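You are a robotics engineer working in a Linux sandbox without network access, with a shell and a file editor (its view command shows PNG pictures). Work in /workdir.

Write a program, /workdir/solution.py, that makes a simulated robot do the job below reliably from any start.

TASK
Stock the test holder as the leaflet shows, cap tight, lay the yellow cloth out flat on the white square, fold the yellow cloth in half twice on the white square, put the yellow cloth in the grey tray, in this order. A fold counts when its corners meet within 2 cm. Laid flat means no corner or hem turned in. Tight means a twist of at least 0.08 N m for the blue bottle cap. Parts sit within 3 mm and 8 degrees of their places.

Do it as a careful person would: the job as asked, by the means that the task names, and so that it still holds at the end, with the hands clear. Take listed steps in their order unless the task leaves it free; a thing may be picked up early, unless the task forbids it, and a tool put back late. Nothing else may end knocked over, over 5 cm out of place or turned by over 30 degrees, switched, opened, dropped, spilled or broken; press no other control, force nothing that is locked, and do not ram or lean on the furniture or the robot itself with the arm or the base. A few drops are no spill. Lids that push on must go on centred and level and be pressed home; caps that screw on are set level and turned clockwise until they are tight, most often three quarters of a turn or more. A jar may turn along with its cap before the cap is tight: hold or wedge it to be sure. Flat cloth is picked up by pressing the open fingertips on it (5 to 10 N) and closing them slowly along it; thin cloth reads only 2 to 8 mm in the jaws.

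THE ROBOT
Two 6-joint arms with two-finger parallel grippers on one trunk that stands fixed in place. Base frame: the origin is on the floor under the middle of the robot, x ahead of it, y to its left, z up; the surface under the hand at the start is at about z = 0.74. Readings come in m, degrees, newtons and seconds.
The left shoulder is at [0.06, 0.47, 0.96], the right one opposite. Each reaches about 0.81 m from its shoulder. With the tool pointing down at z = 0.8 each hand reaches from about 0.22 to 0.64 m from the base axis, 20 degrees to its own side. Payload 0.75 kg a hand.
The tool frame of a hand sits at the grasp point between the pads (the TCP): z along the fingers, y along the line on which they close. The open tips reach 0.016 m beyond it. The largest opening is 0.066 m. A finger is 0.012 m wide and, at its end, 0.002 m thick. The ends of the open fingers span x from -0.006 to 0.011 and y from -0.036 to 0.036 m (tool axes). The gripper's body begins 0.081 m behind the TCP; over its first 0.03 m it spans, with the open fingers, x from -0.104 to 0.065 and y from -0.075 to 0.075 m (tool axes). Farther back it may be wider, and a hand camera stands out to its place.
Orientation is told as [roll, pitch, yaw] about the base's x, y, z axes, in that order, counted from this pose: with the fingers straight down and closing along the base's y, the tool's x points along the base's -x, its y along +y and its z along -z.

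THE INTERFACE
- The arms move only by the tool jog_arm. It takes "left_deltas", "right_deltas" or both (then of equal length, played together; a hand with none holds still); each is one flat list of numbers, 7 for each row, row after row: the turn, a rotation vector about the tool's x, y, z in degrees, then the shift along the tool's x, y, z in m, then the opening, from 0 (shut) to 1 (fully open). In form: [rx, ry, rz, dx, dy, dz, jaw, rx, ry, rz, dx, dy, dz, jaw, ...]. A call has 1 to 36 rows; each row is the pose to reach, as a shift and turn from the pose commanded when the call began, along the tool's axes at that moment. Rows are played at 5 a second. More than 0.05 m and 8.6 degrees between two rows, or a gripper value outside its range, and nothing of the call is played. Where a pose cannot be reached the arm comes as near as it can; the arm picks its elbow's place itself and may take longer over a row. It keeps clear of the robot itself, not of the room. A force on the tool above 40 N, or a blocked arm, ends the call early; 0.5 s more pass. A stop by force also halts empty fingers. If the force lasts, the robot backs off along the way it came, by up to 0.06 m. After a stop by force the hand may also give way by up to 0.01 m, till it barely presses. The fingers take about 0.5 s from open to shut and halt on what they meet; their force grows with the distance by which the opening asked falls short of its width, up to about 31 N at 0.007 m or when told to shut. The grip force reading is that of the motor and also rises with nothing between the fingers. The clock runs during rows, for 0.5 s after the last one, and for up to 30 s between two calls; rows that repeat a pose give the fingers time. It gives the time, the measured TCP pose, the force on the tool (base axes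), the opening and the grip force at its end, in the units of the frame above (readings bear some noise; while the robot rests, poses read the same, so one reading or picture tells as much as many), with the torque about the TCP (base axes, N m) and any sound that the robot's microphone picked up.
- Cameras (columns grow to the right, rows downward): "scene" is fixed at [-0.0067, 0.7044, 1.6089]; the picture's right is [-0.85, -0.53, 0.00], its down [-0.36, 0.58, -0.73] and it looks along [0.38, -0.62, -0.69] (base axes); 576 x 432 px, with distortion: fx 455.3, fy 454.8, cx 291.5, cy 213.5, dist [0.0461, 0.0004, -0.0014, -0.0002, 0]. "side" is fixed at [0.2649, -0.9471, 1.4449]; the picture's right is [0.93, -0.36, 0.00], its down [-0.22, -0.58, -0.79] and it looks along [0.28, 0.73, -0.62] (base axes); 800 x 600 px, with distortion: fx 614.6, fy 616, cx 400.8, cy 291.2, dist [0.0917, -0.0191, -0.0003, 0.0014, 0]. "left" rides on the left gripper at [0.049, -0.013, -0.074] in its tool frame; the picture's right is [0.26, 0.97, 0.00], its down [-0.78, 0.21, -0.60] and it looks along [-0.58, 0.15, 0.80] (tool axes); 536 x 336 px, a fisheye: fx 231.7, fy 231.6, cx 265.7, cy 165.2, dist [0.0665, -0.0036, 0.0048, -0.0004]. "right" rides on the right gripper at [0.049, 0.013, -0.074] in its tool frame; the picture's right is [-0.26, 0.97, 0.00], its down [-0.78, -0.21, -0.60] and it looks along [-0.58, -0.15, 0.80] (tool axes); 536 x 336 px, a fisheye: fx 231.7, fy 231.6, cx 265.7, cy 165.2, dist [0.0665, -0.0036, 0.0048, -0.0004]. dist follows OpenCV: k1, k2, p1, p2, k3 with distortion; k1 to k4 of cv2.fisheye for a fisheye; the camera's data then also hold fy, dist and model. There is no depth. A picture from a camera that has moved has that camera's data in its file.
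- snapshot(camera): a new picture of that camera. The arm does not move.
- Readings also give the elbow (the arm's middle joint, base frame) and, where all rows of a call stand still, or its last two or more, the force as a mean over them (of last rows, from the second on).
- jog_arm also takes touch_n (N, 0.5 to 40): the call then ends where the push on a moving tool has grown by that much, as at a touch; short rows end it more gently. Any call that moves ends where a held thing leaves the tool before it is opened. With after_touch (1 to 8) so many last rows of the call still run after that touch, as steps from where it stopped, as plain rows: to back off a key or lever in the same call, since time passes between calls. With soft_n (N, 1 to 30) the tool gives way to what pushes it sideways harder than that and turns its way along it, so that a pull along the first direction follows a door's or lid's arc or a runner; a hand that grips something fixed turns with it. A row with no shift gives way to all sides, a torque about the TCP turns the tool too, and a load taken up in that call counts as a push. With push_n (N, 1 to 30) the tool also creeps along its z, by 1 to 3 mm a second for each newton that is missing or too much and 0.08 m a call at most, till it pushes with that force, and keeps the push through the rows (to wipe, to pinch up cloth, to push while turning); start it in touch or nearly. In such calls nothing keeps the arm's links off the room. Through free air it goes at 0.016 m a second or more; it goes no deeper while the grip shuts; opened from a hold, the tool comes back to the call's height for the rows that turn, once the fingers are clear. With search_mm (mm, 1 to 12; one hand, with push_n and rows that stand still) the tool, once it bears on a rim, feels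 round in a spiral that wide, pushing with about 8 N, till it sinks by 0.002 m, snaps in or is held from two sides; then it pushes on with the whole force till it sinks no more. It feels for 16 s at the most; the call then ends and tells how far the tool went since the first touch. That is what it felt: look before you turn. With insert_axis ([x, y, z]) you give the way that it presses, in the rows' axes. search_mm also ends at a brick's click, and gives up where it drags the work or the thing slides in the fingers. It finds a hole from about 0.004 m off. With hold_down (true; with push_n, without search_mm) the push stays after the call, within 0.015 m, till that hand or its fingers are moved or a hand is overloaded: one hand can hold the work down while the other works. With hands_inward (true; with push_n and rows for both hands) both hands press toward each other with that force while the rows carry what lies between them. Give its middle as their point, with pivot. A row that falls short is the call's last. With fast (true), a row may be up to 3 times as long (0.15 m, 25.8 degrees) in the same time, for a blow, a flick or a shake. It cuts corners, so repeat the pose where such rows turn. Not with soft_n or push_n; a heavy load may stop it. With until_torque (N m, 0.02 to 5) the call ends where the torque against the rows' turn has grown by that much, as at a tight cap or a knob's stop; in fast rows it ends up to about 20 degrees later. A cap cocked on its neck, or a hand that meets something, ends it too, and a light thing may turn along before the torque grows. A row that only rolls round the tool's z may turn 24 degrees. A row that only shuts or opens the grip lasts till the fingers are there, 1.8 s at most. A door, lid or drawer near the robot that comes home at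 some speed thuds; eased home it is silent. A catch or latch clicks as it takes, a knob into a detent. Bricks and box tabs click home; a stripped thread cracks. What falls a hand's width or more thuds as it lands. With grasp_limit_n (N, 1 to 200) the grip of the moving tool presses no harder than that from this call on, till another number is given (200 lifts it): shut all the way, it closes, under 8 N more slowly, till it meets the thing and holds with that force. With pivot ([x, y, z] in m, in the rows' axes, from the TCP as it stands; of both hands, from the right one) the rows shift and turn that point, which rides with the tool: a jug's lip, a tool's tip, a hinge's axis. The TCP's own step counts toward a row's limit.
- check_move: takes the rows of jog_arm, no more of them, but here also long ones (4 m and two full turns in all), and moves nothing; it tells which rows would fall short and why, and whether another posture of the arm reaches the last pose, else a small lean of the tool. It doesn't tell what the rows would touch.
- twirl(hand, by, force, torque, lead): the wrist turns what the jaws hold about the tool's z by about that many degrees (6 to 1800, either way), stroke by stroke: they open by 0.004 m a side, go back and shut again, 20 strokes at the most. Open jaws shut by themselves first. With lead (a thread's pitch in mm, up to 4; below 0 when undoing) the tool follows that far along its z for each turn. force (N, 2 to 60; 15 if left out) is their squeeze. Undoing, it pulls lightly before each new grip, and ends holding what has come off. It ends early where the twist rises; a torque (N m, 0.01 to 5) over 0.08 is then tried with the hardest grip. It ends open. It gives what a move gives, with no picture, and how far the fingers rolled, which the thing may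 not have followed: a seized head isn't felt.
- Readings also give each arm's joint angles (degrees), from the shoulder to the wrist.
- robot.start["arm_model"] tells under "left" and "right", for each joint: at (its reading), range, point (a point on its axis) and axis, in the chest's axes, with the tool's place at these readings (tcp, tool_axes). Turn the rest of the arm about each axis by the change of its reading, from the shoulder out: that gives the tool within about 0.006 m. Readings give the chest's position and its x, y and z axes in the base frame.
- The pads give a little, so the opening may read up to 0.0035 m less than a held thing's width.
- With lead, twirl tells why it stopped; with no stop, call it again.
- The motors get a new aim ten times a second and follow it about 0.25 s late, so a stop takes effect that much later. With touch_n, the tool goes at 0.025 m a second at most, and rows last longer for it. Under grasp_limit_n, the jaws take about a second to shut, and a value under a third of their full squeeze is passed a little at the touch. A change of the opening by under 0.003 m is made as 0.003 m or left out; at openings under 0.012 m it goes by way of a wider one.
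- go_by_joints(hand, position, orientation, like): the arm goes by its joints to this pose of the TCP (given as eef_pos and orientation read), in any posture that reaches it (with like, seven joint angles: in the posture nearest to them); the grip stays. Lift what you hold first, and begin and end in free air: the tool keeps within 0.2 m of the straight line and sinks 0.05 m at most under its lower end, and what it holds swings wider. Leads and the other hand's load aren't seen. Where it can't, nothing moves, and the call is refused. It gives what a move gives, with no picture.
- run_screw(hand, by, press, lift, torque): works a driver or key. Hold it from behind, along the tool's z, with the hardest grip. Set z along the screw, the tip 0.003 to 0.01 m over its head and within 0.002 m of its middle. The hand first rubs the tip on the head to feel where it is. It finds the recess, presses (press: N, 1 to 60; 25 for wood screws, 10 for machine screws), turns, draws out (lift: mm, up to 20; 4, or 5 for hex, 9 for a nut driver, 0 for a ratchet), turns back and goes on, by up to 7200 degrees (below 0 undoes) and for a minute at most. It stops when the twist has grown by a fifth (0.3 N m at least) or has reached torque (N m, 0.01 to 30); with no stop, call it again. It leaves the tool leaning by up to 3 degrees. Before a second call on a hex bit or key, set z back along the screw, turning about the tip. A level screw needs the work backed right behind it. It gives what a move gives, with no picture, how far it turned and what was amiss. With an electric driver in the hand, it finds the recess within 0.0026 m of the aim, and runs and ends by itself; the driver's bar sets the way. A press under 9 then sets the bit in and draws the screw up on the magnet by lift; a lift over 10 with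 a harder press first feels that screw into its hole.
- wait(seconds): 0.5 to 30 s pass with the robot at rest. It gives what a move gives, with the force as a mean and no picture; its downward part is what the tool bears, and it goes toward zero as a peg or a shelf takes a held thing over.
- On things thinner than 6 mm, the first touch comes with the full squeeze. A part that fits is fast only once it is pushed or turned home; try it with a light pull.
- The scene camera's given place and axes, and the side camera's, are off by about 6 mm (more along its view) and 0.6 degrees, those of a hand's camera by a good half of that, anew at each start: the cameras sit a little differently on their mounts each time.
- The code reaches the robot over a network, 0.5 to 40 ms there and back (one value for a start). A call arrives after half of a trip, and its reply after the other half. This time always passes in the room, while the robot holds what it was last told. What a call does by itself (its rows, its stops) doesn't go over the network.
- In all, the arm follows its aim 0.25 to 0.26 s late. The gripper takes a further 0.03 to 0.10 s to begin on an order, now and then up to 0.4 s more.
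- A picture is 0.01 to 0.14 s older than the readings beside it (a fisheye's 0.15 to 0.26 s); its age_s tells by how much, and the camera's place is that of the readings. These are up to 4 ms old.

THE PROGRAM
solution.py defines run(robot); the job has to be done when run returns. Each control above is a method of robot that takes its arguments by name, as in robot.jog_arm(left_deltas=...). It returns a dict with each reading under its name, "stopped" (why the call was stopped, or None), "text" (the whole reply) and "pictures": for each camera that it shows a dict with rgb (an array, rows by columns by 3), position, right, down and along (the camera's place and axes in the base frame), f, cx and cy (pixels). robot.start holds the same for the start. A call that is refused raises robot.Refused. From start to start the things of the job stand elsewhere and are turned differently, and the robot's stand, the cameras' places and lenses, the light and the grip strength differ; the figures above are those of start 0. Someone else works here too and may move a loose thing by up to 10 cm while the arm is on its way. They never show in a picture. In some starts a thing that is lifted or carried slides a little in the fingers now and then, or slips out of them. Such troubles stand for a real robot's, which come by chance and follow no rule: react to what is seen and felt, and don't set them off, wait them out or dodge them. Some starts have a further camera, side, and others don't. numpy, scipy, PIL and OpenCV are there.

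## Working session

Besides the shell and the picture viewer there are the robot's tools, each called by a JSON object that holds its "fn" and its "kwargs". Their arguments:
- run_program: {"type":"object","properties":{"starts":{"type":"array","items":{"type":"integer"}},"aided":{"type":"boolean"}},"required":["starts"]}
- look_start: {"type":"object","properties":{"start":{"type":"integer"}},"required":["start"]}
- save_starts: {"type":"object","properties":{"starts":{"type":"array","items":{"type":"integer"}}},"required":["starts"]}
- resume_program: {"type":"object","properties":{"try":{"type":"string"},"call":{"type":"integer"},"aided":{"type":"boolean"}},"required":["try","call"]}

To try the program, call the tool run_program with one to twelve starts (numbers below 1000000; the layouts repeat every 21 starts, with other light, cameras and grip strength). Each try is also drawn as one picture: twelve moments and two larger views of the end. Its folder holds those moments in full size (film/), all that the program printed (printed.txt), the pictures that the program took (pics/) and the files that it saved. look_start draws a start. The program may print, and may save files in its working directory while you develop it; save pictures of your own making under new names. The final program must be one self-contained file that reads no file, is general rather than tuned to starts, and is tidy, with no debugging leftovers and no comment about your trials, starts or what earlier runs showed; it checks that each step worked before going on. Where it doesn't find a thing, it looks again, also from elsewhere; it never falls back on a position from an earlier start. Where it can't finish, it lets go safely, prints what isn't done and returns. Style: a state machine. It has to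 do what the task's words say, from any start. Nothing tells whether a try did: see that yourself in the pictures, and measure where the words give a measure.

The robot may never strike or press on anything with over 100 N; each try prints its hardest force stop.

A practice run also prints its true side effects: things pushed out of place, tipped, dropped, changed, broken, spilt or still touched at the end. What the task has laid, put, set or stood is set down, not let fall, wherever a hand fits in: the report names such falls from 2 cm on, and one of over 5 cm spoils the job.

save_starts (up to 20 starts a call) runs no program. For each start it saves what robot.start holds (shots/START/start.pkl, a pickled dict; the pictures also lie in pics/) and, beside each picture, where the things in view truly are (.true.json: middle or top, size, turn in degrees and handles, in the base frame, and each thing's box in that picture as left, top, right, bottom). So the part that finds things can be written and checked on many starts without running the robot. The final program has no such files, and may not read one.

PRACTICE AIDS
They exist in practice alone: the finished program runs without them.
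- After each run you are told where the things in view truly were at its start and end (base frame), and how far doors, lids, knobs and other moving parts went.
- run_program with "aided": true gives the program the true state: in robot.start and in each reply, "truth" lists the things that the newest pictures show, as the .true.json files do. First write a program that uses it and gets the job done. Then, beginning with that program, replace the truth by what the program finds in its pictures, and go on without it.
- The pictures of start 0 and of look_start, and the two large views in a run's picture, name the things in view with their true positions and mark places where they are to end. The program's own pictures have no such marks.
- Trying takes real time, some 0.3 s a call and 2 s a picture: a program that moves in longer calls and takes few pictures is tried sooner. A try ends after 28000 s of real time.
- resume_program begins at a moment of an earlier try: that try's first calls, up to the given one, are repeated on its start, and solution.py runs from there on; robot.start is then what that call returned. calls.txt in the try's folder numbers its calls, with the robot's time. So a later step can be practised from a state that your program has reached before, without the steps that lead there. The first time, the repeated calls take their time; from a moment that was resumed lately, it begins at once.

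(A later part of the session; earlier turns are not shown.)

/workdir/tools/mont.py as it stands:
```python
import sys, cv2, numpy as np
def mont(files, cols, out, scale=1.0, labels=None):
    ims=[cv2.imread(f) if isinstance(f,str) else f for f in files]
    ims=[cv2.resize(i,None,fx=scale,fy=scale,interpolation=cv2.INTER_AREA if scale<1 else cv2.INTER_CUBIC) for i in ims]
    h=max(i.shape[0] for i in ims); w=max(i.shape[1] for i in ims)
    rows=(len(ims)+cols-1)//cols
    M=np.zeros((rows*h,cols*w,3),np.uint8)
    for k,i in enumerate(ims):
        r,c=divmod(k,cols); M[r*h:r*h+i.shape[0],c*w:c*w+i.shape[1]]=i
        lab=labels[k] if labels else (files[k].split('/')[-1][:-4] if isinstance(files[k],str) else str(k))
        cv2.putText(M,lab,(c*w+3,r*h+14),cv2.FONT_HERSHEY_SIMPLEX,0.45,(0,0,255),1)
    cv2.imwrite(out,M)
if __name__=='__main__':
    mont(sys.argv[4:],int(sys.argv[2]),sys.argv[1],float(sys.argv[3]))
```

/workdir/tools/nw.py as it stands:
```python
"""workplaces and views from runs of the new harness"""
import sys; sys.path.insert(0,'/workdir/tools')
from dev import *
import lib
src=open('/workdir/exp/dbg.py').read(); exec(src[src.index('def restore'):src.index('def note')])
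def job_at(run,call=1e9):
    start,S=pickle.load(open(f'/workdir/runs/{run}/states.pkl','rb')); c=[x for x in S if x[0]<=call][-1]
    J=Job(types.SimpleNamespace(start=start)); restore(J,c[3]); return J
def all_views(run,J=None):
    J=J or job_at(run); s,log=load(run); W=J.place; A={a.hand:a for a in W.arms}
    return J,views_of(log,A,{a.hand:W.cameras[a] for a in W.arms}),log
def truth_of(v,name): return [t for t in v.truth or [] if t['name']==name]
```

```bash
cd /workdir; sed -n 330,620p src/i_cloth.py; cat tools/dev.py
```

```text
        self.cost = sum(pinch.cost for pinch in pinches) + abs(turn) / 100

    def ways(self, stations, width):
        """Each hand's poses at some stations, and the cost of the worst of them."""
        hands, ways, worst = self.hands, {pinch.arm: [] for pinch in self.pinches}, 0.0
        for (xy, height, share, *tilt), pinch in itertools.product(stations, self.pinches):
            aside = about("z", self.turn * share) @ at_height(unit(pinch.spot - self.here), 0.0) * width / 2
            cost, pose = hands.pose(pinch.arm, hands.point(xy, height) + aside, pinch.heading + self.turn * share,
                                    height < 0.035 or bool(tilt), *tilt)
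            if pose is None:
                return None, np.inf
            ways[pinch.arm].append(pose)
            worst = max(worst, cost)
        return ways, worst

    def works(self, ways, starts):
        """Whether the hands can go through their poses, clear of things and of each other."""
        if not ways or min(self.hands.place.clearance(way, self.hands.OPENING, cloth=False).min() for way in ways.values()) < 0.002:
            return False
        counts = np.max([arm.rows_needed(way, 0.05, starts[arm]) for arm, way in ways.items()], axis=0)
        paths = [arm.path_through(way, counts, starts[arm]) for arm, way in ways.items()]
        if any(path is None for path in paths):
            return False
        return len(ways) == 1 or min(Arm.gap_to(*ways, *pair) for pair in zip(*paths)) > 0.015

    def rate(self, stations, width=None):
        """Add the cost of going through some stations; it is endless where that cannot be done."""
        ways, cost = self.ways([(self.here, 0.001, 0.0)] + stations, width or self.width) if self.cost < np.inf else (None, 0)
        self.cost += cost if self.works(ways, {pinch.arm: pinch.pose for pinch in self.pinches}) else np.inf

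    def follow(self, stations, width, step):
        self.hands.lead(self.ways(stations, width)[0], step=step)
        note(*["slipped"] * int(min(pinch.arm.opening for pinch in self.pinches) < self.hands.THINNEST))

    def poses_at(self, station, width):
        return {arm: way[0] for arm, way in self.ways([station], width)[0].items()}

    @staticmethod
    def best(courses, what, most=4):
        """The cheapest of the first few courses that can be run."""
        usable = list(itertools.islice((course for course in courses if course.cost < np.inf), most))
        if not usable:
            raise NoWay(f"the hands find no way to {what}")
        return min(usable, key=lambda course: course.cost)


class Draw(Course):
    """Draws the cloth by its edge along a heading to a point. The strip beyond the fingers hangs down, so they
    stay above it, land with a step back, and open as they glide on: then it is not turned under."""

    GLIDE, BACK_STEP = 0.065, 0.012

    def landing(self, edge, heading, aside=0.0):
        self.way = flat(heading)
        self.end = edge - self.way * (self.hands.OPENING / 2 - 0.003)
        self.touch = self.end - self.way * self.GLIDE - [0.0, aside]
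        return [(self.touch + self.way * self.BACK_STEP, 0.032, 1.0), (self.touch, 0.003, 1.0)]

    def glide_end(self):
        return [(self.end, 0.0, 1.0)]

    def let_go(self, width):
        self.hands.open_out(self.poses_at((self.touch, 0.0, 1.0), width), self.poses_at(*self.glide_end(), width))


class Tow(Draw):
    """Draws the cloth over the bench by one tip, which also pulls it out to its length."""

    def __init__(self, hands, pinch, end):
        heading = heading_of(end - pinch.spot)
        super().__init__(hands, [pinch], np.clip(wrap(heading + 180 - heading_of(pinch.inward)), -45, 45))
        landing = self.landing(end, heading)
        run = self.touch - self.here
        self.stations = [(self.here, 0.04, 0.0), (self.here + 0.45 * run, np.clip(norm(run) / 2, 0.04, 0.1), 0.5)] + landing
        self.rate(self.stations + self.glide_end())

    @classmethod
    def plan(cls, hands, outline, goal, tried):
        way, options = unit(goal - outline.centre), []
        for arm, tip in itertools.product(hands.place.arms, outline.tips):
            end = goal + way * 0.15
            end = end - flat(arm.heading_to(end)) * max(arm.distance_to(end) - 0.66, 0)
            gain = min((tip.point - outline.centre) @ way, 0.1) + 0.5 * (end - goal) @ way
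            cost = 0.3 * tip.oddness - gain / 0.02 + 2 * sum(norm(tip.point - xy) < 0.04 for xy in tried)
            if arm.distance_to(tip.point) < 0.74 and (end - tip.point) @ way > 0.06:
                options += [(cost + pinch.cost, pinch, end) for pinch in hands.pinches(arm, outline, tip.point, heading_of(tip.inward) + 90)[:4]]
        return cls.best((cls(hands, pinch, end) for _, pinch, end in sorted(options, key=lambda option: option[0])), "get at the cloth", 1)

    def run(self):
        self.hands.take(self.pinches, retry=True)
        self.follow(self.stations, 0.0, 0.03)
        self.let_go(0.0)


class Lay(Draw):
    """Lifts the cloth by two tips, stretches it between the hands, and lays it down round a point."""

    HEIGHT = 0.27

    def __init__(self, hands, outline, pinches, middle):
        span = pinches[0].spot - pinches[1].spot
        super().__init__(hands, pinches, wrap(90 - heading_of(span)))
        heading = 180 if (outline.centre - self.here) @ flat(-self.turn) > 0 else 0
        aloft = np.array([middle[0] - 0.02, min(middle[1], 0.2)])
        self.rise = [(self.here, 0.05, 0.0), (0.7 * self.here + 0.3 * aloft, 0.16, 0.3), (aloft, self.HEIGHT - 0.02, 1.0)]
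        for run, aside in ((0.26, 0.0), (0.24, 0.0), (0.23, 0.005), (0.22, 0.01), (0.21, 0.015)):
            landing = self.landing(middle + flat(heading) * CLOTH_SIDE / 2, heading, aside)
            start = self.touch - self.way * run - [0.0, 2 * aside]
            start[0] = np.clip(start[0], 0.26, 0.61)
            self.fall = [(start, self.HEIGHT, 1.0), (start + self.way * 0.015, 0.205, 1.0)] + landing
            if self.ways(self.fall + [(self.touch + [0.0, 0.003], 0.0, 1.0)], max(self.width, 0.2))[0]:
                break
        self.rate(self.rise + self.fall + self.glide_end(), max(self.width, 0.2))

    @classmethod
    def plan(cls, hands, outline, tips, middle):
        options = []
        for ends in (tips, tips[::-1]):
            along = heading_of(ends[0].point - ends[1].point)
            if abs(wrap(90 - along)) < 125:
                options += itertools.product(*(hands.pinches(arm, outline, tip.point, along)[:5] for arm, tip in zip(hands.place.arms, ends)))
        options = [pair for pair in sorted(options, key=lambda pair: pair[0].cost + pair[1].cost)
                   if Arm.gap_to(*hands.place.arms, *(pinch.arm.joints_for(*pinch.pose) for pinch in pair)) > 0.02]
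        return cls.best((cls(hands, outline, pair, middle) for pair in options[:10]), "lay the cloth down", 1)

    def run(self):
        hands = self.hands
        hands.take(self.pinches, retry=True)
        self.follow(self.rise, self.width, 0.035)
        width = hands.stretch() + 0.002
        if not self.works(self.ways(self.fall + self.glide_end(), width)[0], {arm: arm.pose for arm in hands.place.arms}):
            width = max(self.width, 0.2)
        self.follow(self.fall[:-1], width, 0.028)
        self.follow(self.fall[-1:], width, 0.01)
        self.let_go(width)


class Spreading:
    """Chooses the steps that lead to a flat cloth on the square. It is opened up where both hands reach it well."""

    def __init__(self, hands):
        self.hands, self.tried = hands, []
        square = hands.place.square.origin[:2]
        self.home = np.array([min(square[0], 0.45), min(square[1] - 0.05, 0.04)])
        for share in np.linspace(0, 1, 5):
            self.aim = square - [0.02 * share, 0.006 + 0.016 * share]
            if hands.pose(hands.place.arms[1], hands.point(self.aim - [0.0, 0.1]), 90, True)[1]:
                break

    def best_lay(self, outline):
        """The likeliest way to lay the cloth out by one of its hems, and where it will then lie."""
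        best = np.inf, None, None
        for cost, *tips in outline.hems(self.tried)[:5]:
            if cost > min(best[0] - 1, 7):
                break
            for middle in [self.aim] * int(cost < 2.2 and outline.share > 0.7) + [self.home]:
                with contextlib.suppress(Failed):
                    lay = Lay.plan(self.hands, outline, tips, middle)
                    best = min(best, (cost + 0.4 * lay.cost - 0.5 * (middle is self.aim), lay, middle), key=lambda option: option[0])
                    break
        return best[1:]

    def step(self, outline):
        """Do the next step. Gives where the cloth should then be."""
        course, middle = self.best_lay(outline) if norm(outline.centre - self.home) < 0.13 or outline.share > 0.6 else (None, None)
        if course is None:
            middle = self.home if norm(outline.centre - self.home) > 0.05 else self.home + [0.0, 0.08]
            course = Tow.plan(self.hands, outline, middle, self.tried)
        note(course=course)
        self.tried += [pinch.spot for pinch in course.pinches]
        course.run()
        self.tried = [self.hands.tip(pinch.arm)[:2] for pinch in course.pinches]
        return middle


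class Fold(Course):
    """Lifts the cloth along its middle, so that its halves hang together, and lays them down along a heading."""

    def __init__(self, hands, pinches, turn, heading, edge):
        super().__init__(hands, pinches, turn)
        self.way, hang = flat(heading), CLOTH_SIDE / 2 - hands.OPENING / 2
        self.end = edge - self.way * hands.OPENING / 2
        start = self.end - self.way * (hang + 0.06)
        self.rise = [(self.here, 0.03, 0.0), (self.here, hang + 0.02, 0.0), (start, hang + 0.03, 1.0)]
        self.fall = [(self.end - self.way * 0.02, 0.024, 1.0), (self.end, 0.01, 1.0)]
        self.leave = [(self.end + self.way * ahead, height, 1.0) for ahead, height in ((0.01, 0.01), (0.028, 0.01), (0.028, 0.06))]
        self.rate(self.rise + self.fall + self.leave)

    @classmethod
    def first(cls, hands, outline, middle):
        """Both hands take the ends of the fold line; the fold comes to lie toward the robot."""
        along, choices = outline.axis_near(0), []
        for arm, side in zip(hands.place.arms, (along + 90, along - 90)):
            spot = outline.midway(outline.centre + flat(side) * (outline.reach(outline.centre, side) - 0.025), along)
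            spot = spot + flat(side) * (min(outline.reach(spot + flat(along) * hands.OPENING * half, side) for half in (0.5, -0.5)) - 0.012)
            choices.append([Pinch(hands, arm, spot, side + change + flip, -flat(side)) for change in (0, 8, -8, 16, -16) for flip in (0, 180)])
            for pinch in choices[-1]:
                pinch.cost += abs(wrap(2 * (pinch.heading - side))) / 24
        pairs = sorted(itertools.product(*choices), key=lambda pair: pair[0].cost + pair[1].cost)
        edge = middle - [CLOTH_SIDE / 2 - 0.005, 0.0]
        return cls.best((cls(hands, pair, -along, 180, edge) for pair in pairs[:12]), "fold the cloth", 2)

    def run(self):
        hands = self.hands
        hands.take(self.pinches, retry=False)
        self.follow(self.rise, self.width + 0.004, 0.02)
        self.follow(self.fall, self.width + 0.004, 0.018)
        hands.lead(self.ways(self.leave[:1], self.width + 0.004)[0], opening=0.02)
        hands.lead(self.ways(self.leave[1:], self.width + 0.004)[0], step=0.012)


class Flip(Course):
    """Takes one end of the once folded cloth and lays it over on the other."""

    THICKNESS, OFF_MIDDLE, SHORT, OPENING = 0.0014, 0.012, 0.002, 0.03

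    def __init__(self, hands, pinch, edge, length, turn):
        super().__init__(hands, [pinch], turn)
        end = length - pinch.INSIDE - self.SHORT

        def stations(*rows, share=0.0):
            return [(edge + pinch.inward[:2] * run, height, share, tilt * pinch.sense) for run, height, tilt in rows]

        self.over = stations((pinch.INSIDE, 0.012, 12), (pinch.INSIDE + 0.03, 0.05, 12), (length / 2, 0.068, 10))
        self.down = stations((end - 0.035, 0.048, 4), (end - 0.008, 0.022, 4), (end, 0.008, 4))
        self.leave = stations((end + 0.008, 0.008, 4), (end + 0.01, 0.009, 4))
        self.leave += stations((end + 0.055, 0.009, 4), (end + 0.055, 0.07, 4), share=1.0)
        self.rate(self.over + self.down + self.leave)

    @classmethod
    def plan(cls, hands, outline):
        along = outline.axis_near(-90)
        middle = outline.midway(outline.centre, along + 90) + flat(along + 90) * cls.OFF_MIDDLE
        back, ahead = outline.reach(middle, along + 180), outline.reach(middle, along)
        edge = middle - flat(along) * back
        pinches = [EdgePinch(hands, arm, edge, along, side, cls.THICKNESS) for arm in hands.place.arms for side in (90, -90)]
        return cls.best((cls(hands, pinch, edge, back + ahead, turn) for turn in (0, -12, -25) for pinch in pinches), "fold the cloth again", 2)

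    def run(self):
        hands, pinch = self.hands, self.pinches[0]
        pinch.take()
        self.follow(self.over, 0.0, 0.015)
        note(snap=pinch.arm)
        self.follow(self.down, 0.0, 0.012)
        hands.lead(self.ways(self.leave[:1], 0.0)[0], opening=self.OPENING)
        hands.lead(self.ways(self.leave[1:3], 0.0)[0], step=0.008)
        hands.lead(self.ways(self.leave[3:], 0.0)[0], step=0.02)


class Stow(Course):
    """Takes the folded cloth by an edge, and lays it into the tray along a heading, the same side up."""

    THICKNESS = 0.0016

    def __init__(self, hands, pinch, length, heading):
        super().__init__(hands, [pinch], wrap(heading + 180 - heading_of(pinch.inward)))
        inward, way, hang, tilt = pinch.inward[:2], flat(heading), length - pinch.INSIDE, pinch.tilt_at(0.0)
        tray = hands.place.tray.origin[:2]
        rim, end = tray - way * Tray.HALF, tray + way * (length / 2 - pinch.INSIDE + 0.003)
        self.rise = [(self.here, 0.012, 0.0, tilt), (self.here + inward * 0.012, 0.05, 0.0, tilt / 2)]
        self.carry = [(self.here + inward * 0.01 - [0.0, 0.07], 0.05, 0.3), (rim - way * 0.18, 0.05, 1.0)]
        self.fall = [(rim - way * 0.05, 0.055, 1.0), (rim + way * 0.02, 0.055, 1.0), (end - way * 0.02, 0.03, 1.0), (end, 0.014, 1.0)]
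        self.leave = [(end + way * 0.012, 0.009, 1.0), (end + way * 0.012, 0.07, 1.0)]
        self.rate(self.rise + self.carry + self.fall + self.leave)

    @classmethod
    def plan(cls, hands, outline):
        arm = min(hands.place.arms, key=lambda arm: arm.distance_to(hands.place.tray.origin))
        inward, heading = outline.axis_near(0), wrap(4 * heading_of(hands.place.tray.axes[:, 0])) / 4 - 90
        options = []
        for aside in (0.0, 0.008, 0.016, 0.024):
            middle = outline.midway(outline.centre, inward + 90) - flat(inward + 90) * aside
            back, ahead = outline.reach(middle, inward + 180), outline.reach(middle, inward)
            for side in (90, -90):
                pinch = EdgePinch(hands, arm, middle - flat(inward) * back, inward, side, cls.THICKNESS)
                pinch.cost += aside / 0.01
                options += [(pinch, back + ahead, heading)] * bool(pinch.pose)
        options.sort(key=lambda option: option[0].cost)
        return cls.best((cls(hands, *option) for option in options), "reach the tray")

    def run(self):
        hands, pinch = self.hands, self.pinches[0]
        pinch.take()
        self.follow(self.rise, 0.0, 0.012)
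        note(snap=pinch.arm)
        self.follow(self.carry, 0.0, 0.025)
        self.follow(self.fall, 0.0, 0.012)
        hands.lead(self.ways(self.leave[:1], 0.0)[0], opening=0.04, rest=3)
        hands.lead(self.ways(self.leave[1:], 0.0)[0], step=0.015)
import sys,pickle,types,re,time; sys.path.insert(0,'/workdir'); sys.path.insert(0,'/workdir/tools')
from lib import *
from mont import mont
np.set_printoptions(precision=2,suppress=True,linewidth=190)
def base(s):
    rb=types.SimpleNamespace(start=s); A={h:Arm(rb,h) for h in HANDS}; E=Estimate()
    return A,E,{h:Camera(A[h],s['pictures'][h],E) for h in HANDS}
def load(run):
    s,log=pickle.load(open(f'/workdir/runs/{run}/log.pkl','rb'))
    for n,kw,r,tag in log:
        for p in r.get('pictures',{}).values(): p['rgb']=cv2.imdecode(p['rgb'],1)
    return s,log
def views_of(log,A,C):
    V=[]
    for k,(n,kw,r,tag) in enumerate(log):
        if 't' in r:
            for a in A.values(): a.read(r)
        if n=='snapshot' and kw['camera'] in HANDS:
            c=kw['camera']; v=View(C[c],r['pictures'][c]); v.name=c
            v.tag=tag; v.k=k+1; v.truth=r.get('truth'); V.append(v)
    return V
def start_of(run): return int(re.search(r'start(\d+)',run).group(1))
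def cal_views(run):
    s,log=load(run); c=pickle.load(open(f'/workdir/cal/{"w" if int(run[:3])>11 else ""}{start_of(run)}.pkl','rb'))
    A,E,C=base(c['start']); E.x,E.cov=c['x'][:24],c['cov'][:24,:24]
    for h in HANDS: A[h].offsets=E[h+' joints']
    return c['start'],A,E,C,views_of(log,A,C)
def crop(v,X,half=0.05,size=300):
    c=v.pixels(X); r=half/norm(np.array(X)-v.t)*v.lens.focal[0]; s=size/2/r
    Mx=np.array([[-s,0,size/2+s*c[0]],[0,-s,size/2+s*c[1]]])
    return cv2.warpAffine(v.rgb[...,::-1],Mx,(size,size),flags=cv2.INTER_CUBIC),lambda uv:-np.asarray(uv)*s+Mx[:,2]
def dots(im,uv,col=(0,0,255),r=1):
    for u in np.reshape(uv,(-1,2)): cv2.circle(im,(int(u[0]*8),int(u[1]*8)),r*8,col,-1,cv2.LINE_AA,3)
SH={'cleaner bottle':BOTTLE,'black loupe':LOUPE,'blue bottle cap':CAP,'green test cell':CELL,'orange brush':BRUSH}
def true_body(t):
    sh=SH[t['name']]; ax=UP if t['tilt']<45 else toward(t['yaw']+90)
    return Body(sh,np.array(t['centre'])-ax*max(t['size'][2],sh.length)/2,ax)

def workplace(run):
    """a Workplace from the cache, without a robot"""
    st=run if isinstance(run,int) else start_of(run); c=pickle.load(open(f'/workdir/cal/w{st}.pkl','rb'))
    W=Workplace(types.SimpleNamespace(start=c['start'])); W.estimate.x,W.estimate.cov=c['x'],c['cov']; W.calibrated=True
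    for a in W.arms: a.offsets=W.estimate[a.hand+' joints']
    W.bench,W.clutter,W.heap=c['bench'],c['clutter'],c['heap']
    W.holder,W.tray,W.square=[k(*v) for k,v in zip((Holder,Tray,Square),c['fix'])]
    W.loose=[Body({s.name:s for s in GRIP_HEIGHT}[n],f_,a_) for n,f_,a_ in c['loose']]
    return W
```

```bash
cd /workdir; cat tools/plans.py; cat /tmp/a.py; ls runs | tr '\n' ' ' | cut -c1-1500; ls cal; cat tools/ed.py; cat tools/sn.py; cat tools/calls.py
```

```text
import sys; sys.path.insert(0,'/workdir/tools')
from dev import *
def rect(c,w,h,yaw=0):
    o=(at_height(CLOTH_GRID.xy-c,0)@about('z',yaw))[...,:2]; O=Outline.__new__(Outline); O.mask=(np.abs(o)<[w/2,h/2]).all(-1); O.whole=True; O.measure(); return O
def prep(run):
    s,A,E,C,V=cal_views(run); W=workplace(run); W.goals=W.holder.stock(); W.map_bench([v for v in V if v.tag=='survey'][:19]); W.seated=list(W.goals); W.loose=[]; W.heap[:]=0
    return W
def cost(f):
    try: C=f(); return f"{C.cost:.1f}{''.join(p.arm.hand[0] for p in C.pinches) if len(C.pinches)==1 else ''}"
    except Failed as e: return 'NO'
if __name__=='__main__':
  for run in sys.argv[1:]:
    W=prep(run); H=Hands(W); S=Spreading(H); sq=W.square.origin[:2]; aim=S.aim
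    W.look_from=lambda arm,poses:[arm.joints_for(*p) is not None for p in poses]
    print(run,'sq',sq*1e3,'aim',(aim-sq)*1e3,'look',W.look_at(W.tray.origin),W.look_at(W.holder.origin))
    O=rect(S.home,.256,.256); near=[t for t in O.tips if t.point[0]<O.centre[0]]; far=[t for t in O.tips if t.point[0]>O.centre[0]]
    print('   lay',cost(lambda:Lay.plan(H,O,near,aim)),cost(lambda:Lay.plan(H,O,far,aim)),'again',end=' ')
    O=rect(aim+[.008,0],.256,.256); near=[t for t in O.tips if t.point[0]<O.centre[0]]; far=[t for t in O.tips if t.point[0]>O.centre[0]]
    print(*[cost(lambda:Lay.plan(H,O,h,g)) for h in (near,far) for g in (aim,S.home)])
    D=[(0,0,0),(.01,0,0),(.01,.008,3),(.01,.008,-3),(-.008,-.008,0)]
    print('   fold',*[cost(lambda:Fold.first(H,rect(aim+d[:2],.256,.256,d[2]),aim)) for d in D],end=' ')
    print('   flip',*[cost(lambda:Flip.plan(H,rect(aim+d[:2]-[.055,0],.128,.258,d[2]))) for d in D],end=' ')
    print('   stow',*[cost(lambda:Stow.plan(H,rect(aim+d[:2]-[.055,.062],.132,.132,d[2]))) for d in D],flush=True)
import sys; sys.path.insert(0,'/workdir/tools')
from nw import *
for run,call in (('045_start8',225),('045_start18',230),('045_start2',330)):
    J=job_at(run,call); W=J.place; part=[b for b in W.loose if b.shape is BRUSH][0]; goal=J.open_goals()[0]
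    print(run,part.foot,part.at(.096),[b.middle[:2] for b in W.loose if b is not part])
    for spare in (True,False):
        P=Planner(W,part,goal,spare)
        for arm in W.arms:
            print(spare,arm.hand,round(arm.distance_to(part.middle),3),[(a,round(P.best_pose(arm,part,a)[0],1)) for a in P.ANGLES if abs(abs(a)-90)<56 and P.best_pose(arm,part,a)[0]<99])
    print('spots',len(P.free_spots()[0]))
003_start0 004_start0 004_start4 005_start2 006_start21 006_start26 006_start3 006_start31 006_start37 006_start7 007_start21 007_start26 007_start3 008_start21 008_start26 009_start21 009_start26 010_start21 010_start26 010_start37 011_start21 012_start21 012_start26 012_start3 013_start3 014_start3 015_start3 016_start3 017_start3 018_start3 019_start3 020_start0 020_start1 020_start12 020_start14 020_start16 020_start17 020_start19 020_start2 020_start4 020_start5 020_start7 020_start9 021_start17 021_start26 021_start5 021_start9 022_start17 022_start26 022_start5 022_start9 023_start26 023_start30 023_start47 023_start5 023_start68 023_start9 024_start5 025_start26 025_start30 025_start47 025_start5 025_start68 025_start9 026_start30 027_start26 027_start30 027_start47 027_start5 027_start68 027_start9 028_start9 029_start9 030_start9 031_start9 032_start9 033_start9 034_start9 035_start9 036_start9 037_start9 038_start9 039_start9 040_start9 041_start9 042_start9 043_start9 044_start9 045_start0 045_start1 045_start10 045_start11 045_start13 045_start15 045_start16 045_start18 045_start2 045_start20 045_start6 045_start8 
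21.pkl
26.pkl
3.pkl
31.pkl
37.pkl
7.pkl
holds.pkl
o9_279.pkl
w0.pkl
w1.pkl
w12.pkl
w14.pkl
w16.pkl
w17.pkl
w19.pkl
w2.pkl
w21.pkl
w26.pkl
w3.pkl
w30.pkl
w4.pkl
w47.pkl
w5.pkl
w68.pkl
w7.pkl
w9.pkl
def sub(path,old,new,count=1):
    path='/workdir/src/'+path; s=open(path).read(); assert old in s,(path,old[:60]); open(path,'w').write(s.replace(old,new,count))
def cut(path,start,end,new):
    path='/workdir/src/'+path; s=open(path).read(); i=s.index(start); j=s.index(end,i) if end else len(s); open(path,'w').write(s[:i]+new+s[j:])
"""sn.py cols run:call,call ... : wrist snapshots at or before those calls (cropped round the fingers)"""
import sys; sys.path.insert(0,'/workdir/tools')
from dev import *
ims=[];L=[]
for a in sys.argv[2:]:
    run,calls=a.split(':'); log=pickle.load(open(f'/workdir/runs/{run}/log.pkl','rb'))[1]
    lo,_,hi=calls.partition('-')
    ks=[k for k in range(int(lo)-1,int(hi)) if log[k][0]=='snapshot'] if hi else [max(k for k in range(int(c)) if log[k][0]=='snapshot') for c in calls.split(',')]
    for k in ks:
        n,kw,r,tag=log[k]; im=cv2.imdecode(r['pictures'][kw['camera']]['rgb'],1)[...,::-1]
        ims.append(np.ascontiguousarray(cv2.resize(im[40:290,108:428],(384,300),interpolation=cv2.INTER_CUBIC))); L.append(f'{run[9:]} {k+1} {tag}')
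mont(ims,int(sys.argv[1]),'/workdir/view/b.png',labels=L)
import sys,pickle,numpy as np
s,log=pickle.load(open(f'/workdir/runs/{sys.argv[1]}/log.pkl','rb'))
for rng in sys.argv[2:]:
  a,b=map(int,rng.split('-'))
  for k in range(a,min(b,len(log))+1):
    n,kw,r,tag=log[k-1]
    if 't' not in r or n=='snapshot': print(k,n,r.get('refused','')); continue
    o=''
    for h in ('left','right'):
        if h+'_deltas' in kw or kw.get('hand')==h:
            d=np.reshape(kw.get(h+'_deltas',[0]*7),(-1,7)); o+=f" |{h[0]} n{len(d)} dz{d[-1,5]*1e3:.0f} j{d[-1,6]*66:.0f} p{(np.array(r[h+'_eef_pos'])*1e3).round().astype(int).tolist()} F{r[h+'_wrist_force']} o{r[h+'_opening']*1e3:.1f} g{r[h+'_gripper_force']:.0f}"
    print(k,n[:3],r['t'],o.replace(', ',','),(r.get('stopped') or '')[8:70])
```

```bash
cd /workdir; for s in 1 2 6; do echo == $s; grep -v "^ *true\|CLOTH\|took\|stretch\|twist" runs/045_start$s/out.txt | cut -c1-210 | head -60; done
```

```text
== 1
      sits bottle 0.42 0.22 [-0.061  0.208 -0.778]
      sits cap 0.3 0.05 [-0.055 -3.551 -1.719]
      sits loupe 0.4 0.25 [-0.169 -0.028  0.024]
      sits brush 0.37 0.14 [-0.773 -1.01   0.277]
      sits cell 0.44 0.08 [0.196 0.051 0.209]
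      sits cell 0.36 0.07 [-0.055  0.69   0.85 ]
      sits cell 0.47 0.07 [0.143 0.294 0.132]
59 57.7 SURVEY bench 0.7386 sq [439, 285] aim [419, 263] tray [360, -227] seated 0 cell[564,108,763] bottle[585,-103,775] cell[649,-174,762] cell[590,-285,763] cap[578,-21,746] loupe[497,-88,754] brush[661,133,
59 57.7 bottle right [585, -103, 775] direct lean [15, 15] askew 0
      pick 0.82 [0.784] [ 0.646 -1.222  0.017]
      gripped [ 1.299  0.982 -0.394] 0.0327
      hold 0.53 [-0.269  0.471  0.225] 2.0
      enter [ 0.508  1.59  -6.659] [2.1 1.7 2.4]
      home [0.743 1.529 2.24 ] [2.5 2.6 7.9]
      sits bottle 0.76 0.78 [-1.21  -0.927  0.873]
80 105.7 cap right [578, -21, 746] [320, -50, 746] lean [30, 30] askew 0
      pick 0.72 [0.988] [ 0.207 -1.126  0.005]
      gripped [-0.233  0.085 -1.699] 0.0231
      hold 0.61 [-2.755  0.349 -0.408] 0.1
94 136.1 cap right [320, -50, 746] direct lean [0, 0] askew 0
      pick 0.7 [0.985] [-0.485  1.081 -0.036]
      gripped [-0.694 -0.205  0.716] 0.0241
      hold 0.67 [0.116 0.535 0.923] 0.1
      enter [-0.391 -0.648 -5.004] [2.5 0.8 2.7]
      sits cap 0.79 0.97 [ 1.366  0.058 -1.201]
145 190.8 loupe right [497, -88, 754] direct lean [0, 0] askew 0
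      pick 0.66 [0.841] [-0.384 -1.956 -0.008]
      gripped [-1.379 -0.535 -3.536] 0.0245
      hold 0.43 [-0.782  0.771 -0.256] 0.6
      enter [ 0.434 -0.071 -4.548] [1.3 0.8 2.8]
      home [ 0.418 -0.081  0.948] [-0.2  0.5  4.3]
      sits loupe 0.34 0.87 [ 1.247 -1.89  -0.547]
check part: the loupe is not seen in its place
FAULT 165 []
      sits bottle 0.86 0.97 [0.929 0.028 1.463]
      sits cap 0.93 0.97 [ 1.069  0.12  -0.043]
      sits loupe 0.69 0.86 [0.528 0.401 0.566]
      sits brush 0.4 0.14 [-0.28  -0.036 -0.607]
      sits cell 0.44 0.08 [ 0.007 -0.121  1.119]
      sits cell 0.37 0.07 [0.009 0.11  0.472]
      sits cell 0.4 0.07 [0.26  0.109 0.092]
245 293.8 SURVEY bench 0.7386 sq [439, 285] aim [419, 263] tray [360, -227] seated 3 cell[591,-285,763] cell[565,108,762] cell[648,-174,763] brush[661,133,743]90
245 293.8 brush left [661, 133, 743] [350, 160, 743] lean [36, 35] askew 34
      pick 0.82 [0.935] [-0.853  0.866  0.002]
pick up: something is in the way of the brush
FAULT 253 [('l', 'stopped in row 2 (left hand): the force on the tool changed by as much')]
      sits bottle 0.8 0.96 [ 0.522 -0.304  1.385]
      sits cap 0.91 0.96 [ 0.709 -0.174  0.405]
      sits loupe 0.71 0.81 [ 0.297 -0.181  0.763]
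      sits brush 0.36 0.11 [ 0.539 -0.315 -0.668]
      sits cell 0.53 0.08 [ 1.401  1.135 -1.223]
      sits cell 0.4 0.07 [ 0.133  0.091 -0.011]
      sits cell 0.46 0.08 [ 0.401  0.658 -0.304]
333 399.0 SURVEY bench 0.7386 sq [439, 285] aim [419, 263] tray [360, -228] seated 3 cell[564,108,763] cell[648,-174,762] cell[590,-285,763] brush[661,133,742]90
333 399.0 brush left [661, 133, 742] [350, 160, 743] lean [36, 35] askew 34
      pick 0.82 [0.937] [-0.754  0.942  0.008]
      gripped [ 2.584 -1.758  4.328] 0.0084
set down: the brush has slipped out of the fingers
FAULT 343 [('l', 'stopped in row 3 (left hand): the held thing left the tool; the comman')]
      sits bottle 0.77 0.97 [0.891 0.114 1.479]
== 2
      sits bottle 0.44 0.21 [-0.2    0.31  -0.274]
      sits cap 0.31 0.05 [-1.933  0.456 -0.064]
      sits loupe 0.41 0.23 [ 0.11  -0.123 -0.093]
      sits brush 0.47 0.13 [-0.387 -0.036  1.571]
      sits cell 0.56 0.11 [0.203 0.143 1.38 ]
      sits cell 0.43 0.07 [ 0.336 -0.272  0.678]
      sits cell 0.4 0.08 [ 0.048 -0.538  0.096]
60 60.2 SURVEY bench 0.7385 sq [493, 97] aim [493, 91] tray [425, -446] seated 0 cell[685,-443,762] cell[731,-367,762] bottle[626,-308,775] cell[654,-212,763] loupe[734,-280,753] brush[664,-97,743]90 cap[515,-7
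60 60.2 bottle right [626, -308, 775] direct lean [15, 15] askew 0
      pick 0.76 [0.784] [1.341 0.236 0.041]
      gripped [ 0.22  -0.341 -0.695] 0.0327
      hold 0.5 [-0.661  0.927  0.416] 0.1
      enter [-0.256 -0.148 -6.723] [0.9 0.  2.2]
      home [ 0.253 -0.203  1.495] [ 7.6 -0.3 10.1]
      sits bottle 0.75 0.78 [1.586 0.445 0.614]
80 97.7 cap right [515, -73, 746] [350, -80, 746] lean [15, 15] askew 0
      pick 0.7 [0.988] [ 1.018  0.883 -0.045]
      gripped [ 0.079 -1.068 -1.992] 0.0237
      hold 0.62 [-1.72   0.262  1.091] 0.4
93 121.7 cap right [350, -80, 746] direct lean [0, 0] askew 0
      pick 0.68 [0.983] [ 0.042  1.356 -0.036]
      gripped [ 0.284 -0.261  0.506] 0.0234
      hold 0.28 [1.253 0.057 1.392] 0.6
      slid? 0.63 [-0.968  0.383  6.548] 0.5
      enter [ 0.333 -0.338 -4.513] [1.3 0.  2.8]
      sits cap 0.68 0.86 [ 0.703 -0.954 -0.464]
144 180.8 loupe right [734, -280, 753] direct lean [45, 45] askew 0
      pick 0.47 [0.945] [-1.465  1.859 -0.03 ]
      gripped [ 1.26 -0.57  0.37] 0.0246
      hold 0.45 [-2.561  0.846  0.283] 1.4
      enter [ 0.212  0.453 -4.955] [-4.   0.2  2.7]
      home [0.725 0.614 0.939] [-7.9 -1.1  6.5]
      sits loupe 0.42 0.95 [-0.413  0.549  1.822]
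163 204.9 brush right [664, -97, 743] direct lean [36, 55] askew 20
      pick 0.85 [0.841] [-1.826  0.609  0.033]
      gripped [3.039 2.246 5.666] 0.0
pick up: the fingers did not find the brush
FAULT 170 [('r', 'stopped in row 3 (right hand): the held thing left the tool; the comma')]
      sits bottle 0.73 0.89 [ 0.325 -0.613  1.922]
      sits cap 0.76 0.93 [ 0.26  -0.488  0.295]
      sits loupe 0.65 0.89 [ 0.404 -0.401 -0.036]
      sits brush 0.45 0.14 [ 0.362 -0.19   2.087]
      sits cell 0.55 0.1 [-0.512 -0.247  0.005]
      sits cell 0.37 0.07 [-0.106 -0.047  0.42 ]
      sits cell 0.45 0.07 [ 0.375 -1.141  0.218]
231 277.8 SURVEY bench 0.7385 sq [493, 97] aim [493, 91] tray [424, -446] seated 3 cell[684,-443,762] cell[731,-367,762] cell[654,-212,762] brush[668,-98,744]90
231 277.8 brush right [668, -98, 744] direct lean [46, 45] askew 20
      pick 0.84 [0.902] [-3.321  0.258  0.001]
      gripped [1.224 0.381 1.685] 0.0084
      hold 0.13 [-0.619  0.259 -0.233] 0.0
      slid? 0.34 [12.297  0.205  9.937] 13.9
      enter [ 2.991 -0.414  2.989] [-4.2 -1.  10.9]
      searched [ 0.176  2.081 -6.684] [-2.99 -1.19  7.34]
seat: the brush has slipped out of the fingers
FAULT 246 [('r', 'stopped in row 3 (right hand): the held thing left the tool; the comma')]
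      sits bottle 0.73 0.96 [ 0.397 -0.246  2.441]
      sits cap 0.85 0.98 [ 0.079 -0.134  1.009]
      sits loupe 0.7 0.9 [ 0.905 -0.213  0.237]
      sits brush 0.42 0.14 [-0.01   0.239 -0.832]
      sits cell 0.57 0.09 [-0.207  0.577  0.715]
== 6
      sits bottle 0.37 0.17 [-0.339 -0.161 -0.481]
      sits cap 0.18 0.07 [0.66  1.199 0.359]
      sits loupe 0.5 0.25 [-0.516 -0.14  -0.449]
      sits brush 0.4 0.15 [ 0.08  -0.451 -1.391]
      sits cell 0.5 0.08 [-0.296 -0.165  0.823]
      sits cell 0.38 0.07 [ 0.248 -0.351  2.139]
      sits cell 0.43 0.07 [-0.095 -0.178  1.263]
59 59.3 SURVEY bench 0.7382 sq [438, 87] aim [438, 81] tray [366, -440] seated 0 cell[535,-175,762] cell[673,-500,762] cell[662,-177,761] bottle[621,59,774] loupe[602,-258,753] brush[609,-133,743]90 cap[472,-14
59 59.3 bottle left [621, 59, 774] [350, 10, 773] lean [30, 30] askew 0
      pick 0.61 [0.784] [-0.427  0.032  0.02 ]
      gripped [1.166 0.446 0.742] 0.0325
      hold 0.52 [-0.274  0.588 -0.504] 0.9
73 104.8 bottle right [350, 10, 773] direct lean [0, 0] askew 0
      pick 0.64 [0.848] [-0.128 -0.409  0.093]
      gripped [-0.713 -0.32  -0.869] 0.0325
      hold 0.75 [ 0.409  0.527 -1.571] 0.5
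      enter [ 0.001 -0.387 -6.565] [0.9 1.3 2.7]
      home [ 0.446 -0.331  1.739] [0.2 0.5 8.4]
      sits bottle 0.74 0.87 [0.676 0.41  1.583]
95 134.4 cap right [472, -147, 745] direct lean [0, 0] askew 0
      pick 0.84 [0.974] [-0.481 -0.448  0.015]
      gripped [ 1.391 -0.349  0.935] 0.022
      hold 0.2 [0.004 0.068 0.26 ] 0.2
      slid? 0.28 [-0.47  -0.157  3.309] 6.9
      enter [1.019 1.361 0.454] [-4.6 -1.  10.9]
      searched [ 0.914  1.007 -0.106] [-0.79 -0.48 10.  ]
      hold 0.2 [-0.886  0.137 -0.126] 0.3
      slid? 0.27 [-2.159 -0.179  2.436] 15.3
      enter [0.89  0.198 0.003] [-0.4  0.3  5.5]
      searched [ 0.561 -0.775 -0.566] [-0.18 -0.27 10.01]
      hold 0.16 [-0.45   0.027 -0.3  ] 0.2
      slid? 0.25 [-2.029  0.093 12.532] 7.1
      enter [ 1.104  0.197 -0.323] [1.6 0.  8.2]
      searched [ 0.716 -0.95  -0.653] [-0.61 -0.41  9.93]
put cap on: the cap does not go onto the bottle
FAULT 135 []
      hold 0.16 [-0.087 -0.02  -0.163] 0.0
      slid? 0.2 [1.974 0.034 4.737] 15.1
      sits bottle 0.75 0.97 [0.476 0.179 2.034]
      sits cap 0.22 0.05 [-2.041 -2.244  0.911]
      sits loupe 0.44 0.25 [-1.003  0.429 -1.53 ]
      sits brush 0.44 0.14 [ 0.739 -0.227 -0.722]
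      sits cell 0.47 0.08 [ 0.059  0.058 -0.656]
      sits cell 0.36 0.06 [0.087 0.277 1.586]
      sits cell 0.42 0.07 [-0.357  0.167  0.458]
225 325.3 SURVEY bench 0.7382 sq [438, 87] aim [438, 81] tray [366, -440] seated 1 cell[662,-177,762] cell[535,-175,762] cell[673,-500,762] loupe[602,-258,753] brush[610,-133,743]90 cap[469,-148,752]46
225 325.3 cap right [469, -148, 752] [470, -290, 746] lean [16, 30] askew 0
      pick 0.77 [0.988] [-1.422 -0.775  0.014]
      gripped [ 1.015  0.862 -2.361] 0.0242
      hold 0.21 [ 2.029 -0.089 -0.129] 0.1
      slid? 0.47 [-8.387  0.071  9.307] 7.2
239 361.4 cap right [470, -290, 746] direct lean [0, 0] askew 0
      pick 0.23 [0.341] [ 3.891 -2.376  0.003]
pick up: the cap is not where it was
FAULT 242 []
      sits bottle 0.84 0.96 [ 0.68  -0.022  1.602]
      sits cap 0.32 0.08 [ 0.131 -2.057  0.617]
      sits loupe 0.51 0.26 [-0.904 -0.374 -1.726]
      sits brush 0.41 0.15 [-0.078 -1.035 -1.363]
      sits cell 0.51 0.09 [ 0.015 -0.679  0.943]
```

```bash
cd /workdir; python3 tools/calls.py 045_start2 164-171 232-246; echo; python3 tools/calls.py 045_start1 248-254 336-344; echo; python3 tools/calls.py 045_start6 96-106; python3 tools/sn.py 4 045_start2:164-170 045_start2:232-246 045_start6:96-112 045_start1:334-345
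```

```text
164 jog 207.6  |r n2 dz-30 j36 p[586,-429,872] F[-1.1,-0.4,-4.4] o36.0 g0 
165 jog 211.0  |r n13 dz251 j40 p[645,-114,790] F[-1.7,-0.7,1.8] o39.0 g0 
166 wai 212.0  
167 snapshot 
168 jog 213.3  |r n1 dz10 j27 p[649,-118,778] F[-4.7,-2.1,2.9] o27.0 g0 
169 jog 214.9  |r n2 dz20 j27 p[648,-118,753] F[-12.0,-7.5,3.1] o27.0 g0 
170 jog 216.5  |r n3 dz0 j0 p[651,-115,758] F[5.2,2.6,-0.8] o0.0 g0 in row 3 (right hand): the held thing left the tool; the comma
171 go_ 217.3  |r n1 dz0 j0 p[650,-115,758] F[4.8,2.5,-1.7] o0.0 g0 
232 jog 287.9  |r n12 dz188 j40 p[652,-118,788] F[-1.2,0.2,1.7] o41.4 g0 
233 wai 288.9  
234 snapshot 
235 jog 289.7  |r n1 dz11 j27 p[648,-116,773] F[0.5,0.3,2.4] o27.3 g0 
236 jog 291.0  |r n2 dz17 j27 p[647,-116,750] F[-9.2,-4.2,3.4] o27.3 g0 
237 jog 292.6  |r n3 dz0 j0 p[648,-114,752] F[-8.0,-3.2,3.6] o8.4 g31 
238 jog 299.3  |r n30 dz-264 j0 p[552,-434,858] F[1.8,0.7,2.3] o7.8 g29 
239 wai 300.3  
240 snapshot 
241 jog 301.8  |r n3 dz3 j0 p[552,-434,848] F[1.3,0.2,2.9] o7.8 g28 
242 jog 302.6  |r n1 dz-0 j0 p[551,-435,847] F[1.1,-0.4,1.9] o7.8 g29 
243 jog 303.3  |r n1 dz-0 j0 p[551,-435,845] F[1.2,-0.4,2.1] o7.8 g28 
244 jog 304.0  |r n1 dz-0 j0 p[552,-434,845] F[0.0,0.6,2.6] o7.8 g29 
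245 jog 305.1  |r n3 dz8 j0 p[554,-435,844] F[-4.2,-1.0,10.9] o7.8 g29 
246 jog 306.1  |r n3 dz0 j0 p[552,-433,835] F[1.6,1.0,-1.2] o0.0 g0 in row 3 (right hand): the held thing left the tool; the comma

248 jog 310.8  |r n2 dz0 j66 p[365,-516,1000] F[-4.8,-0.5,-2.4] o63.6 g0 
249 jog 315.0  |l n18 dz203 j40 p[654,139,794] F[-11.2,5.3,2.3] o39.7 g0 
250 wai 316.0  
251 snapshot 
252 jog 317.2  |l n1 dz14 j31 p[655,142,779] F[1.8,-1.1,2.7] o31.7 g0 
253 jog 319.2  |l n2 dz20 j31 p[653,143,756] F[1.1,-0.6,0.0] o31.7 g0 in row 2 (left hand): the force on the tool changed by as much
254 go_ 319.9  |l n1 dz0 j0 p[653,143,756] F[-1.1,-0.2,0.0] o31.5 g0 
336 jog 411.9  |r n2 dz-0 j66 p[365,-515,999] F[5.0,-1.7,0.9] o63.6 g0 
337 jog 416.0  |l n18 dz203 j40 p[653,141,794] F[-11.0,5.3,2.5] o39.7 g0 
338 wai 417.0  
339 snapshot 
340 jog 418.3  |l n1 dz14 j31 p[653,142,779] F[-1.3,-0.1,3.0] o31.7 g0 
341 jog 419.6  |l n2 dz17 j31 p[654,143,756] F[-11.8,4.9,5.0] o31.7 g0 
342 jog 420.7  |l n3 dz0 j0 p[656,141,759] F[-7.1,1.7,5.9] o8.4 g23 
343 jog 422.2  |l n17 dz-144 j0 p[657,143,801] F[-1.9,0.2,1.3] o0.0 g16 in row 3 (left hand): the held thing left the tool; the comman
344 go_ 422.9  |l n1 dz0 j0 p[657,143,801] F[-2.3,1.7,-0.9] o0.0 g16 

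96 jog 135.4  |r n1 dz-19 j42 p[532,-393,862] F[0.2,-0.8,-3.6] o42.5 g0 
97 jog 141.4  |r n27 dz77 j40 p[472,-140,801] F[0.7,1.0,3.2] o39.7 g0 
98 wai 142.4  
99 snapshot 
100 jog 143.7  |r n1 dz16 j37 p[472,-141,784] F[1.8,1.2,2.8] o36.6 g0 
101 jog 145.4  |r n2 dz24 j37 p[472,-142,761] F[1.3,1.6,2.4] o36.6 g0 
102 jog 146.2  |r n1 dz-14 j37 p[471,-144,759] F[9.1,7.2,-4.2] o36.6 g0 
103 jog 147.5  |r n3 dz0 j0 p[471,-143,760] F[8.5,6.6,0.1] o22.0 g33 
104 jog 154.2  |r n30 dz-84 j0 p[531,-394,853] F[1.0,0.9,2.5] o21.7 g32 
105 wai 155.2  
106 snapshot 
```

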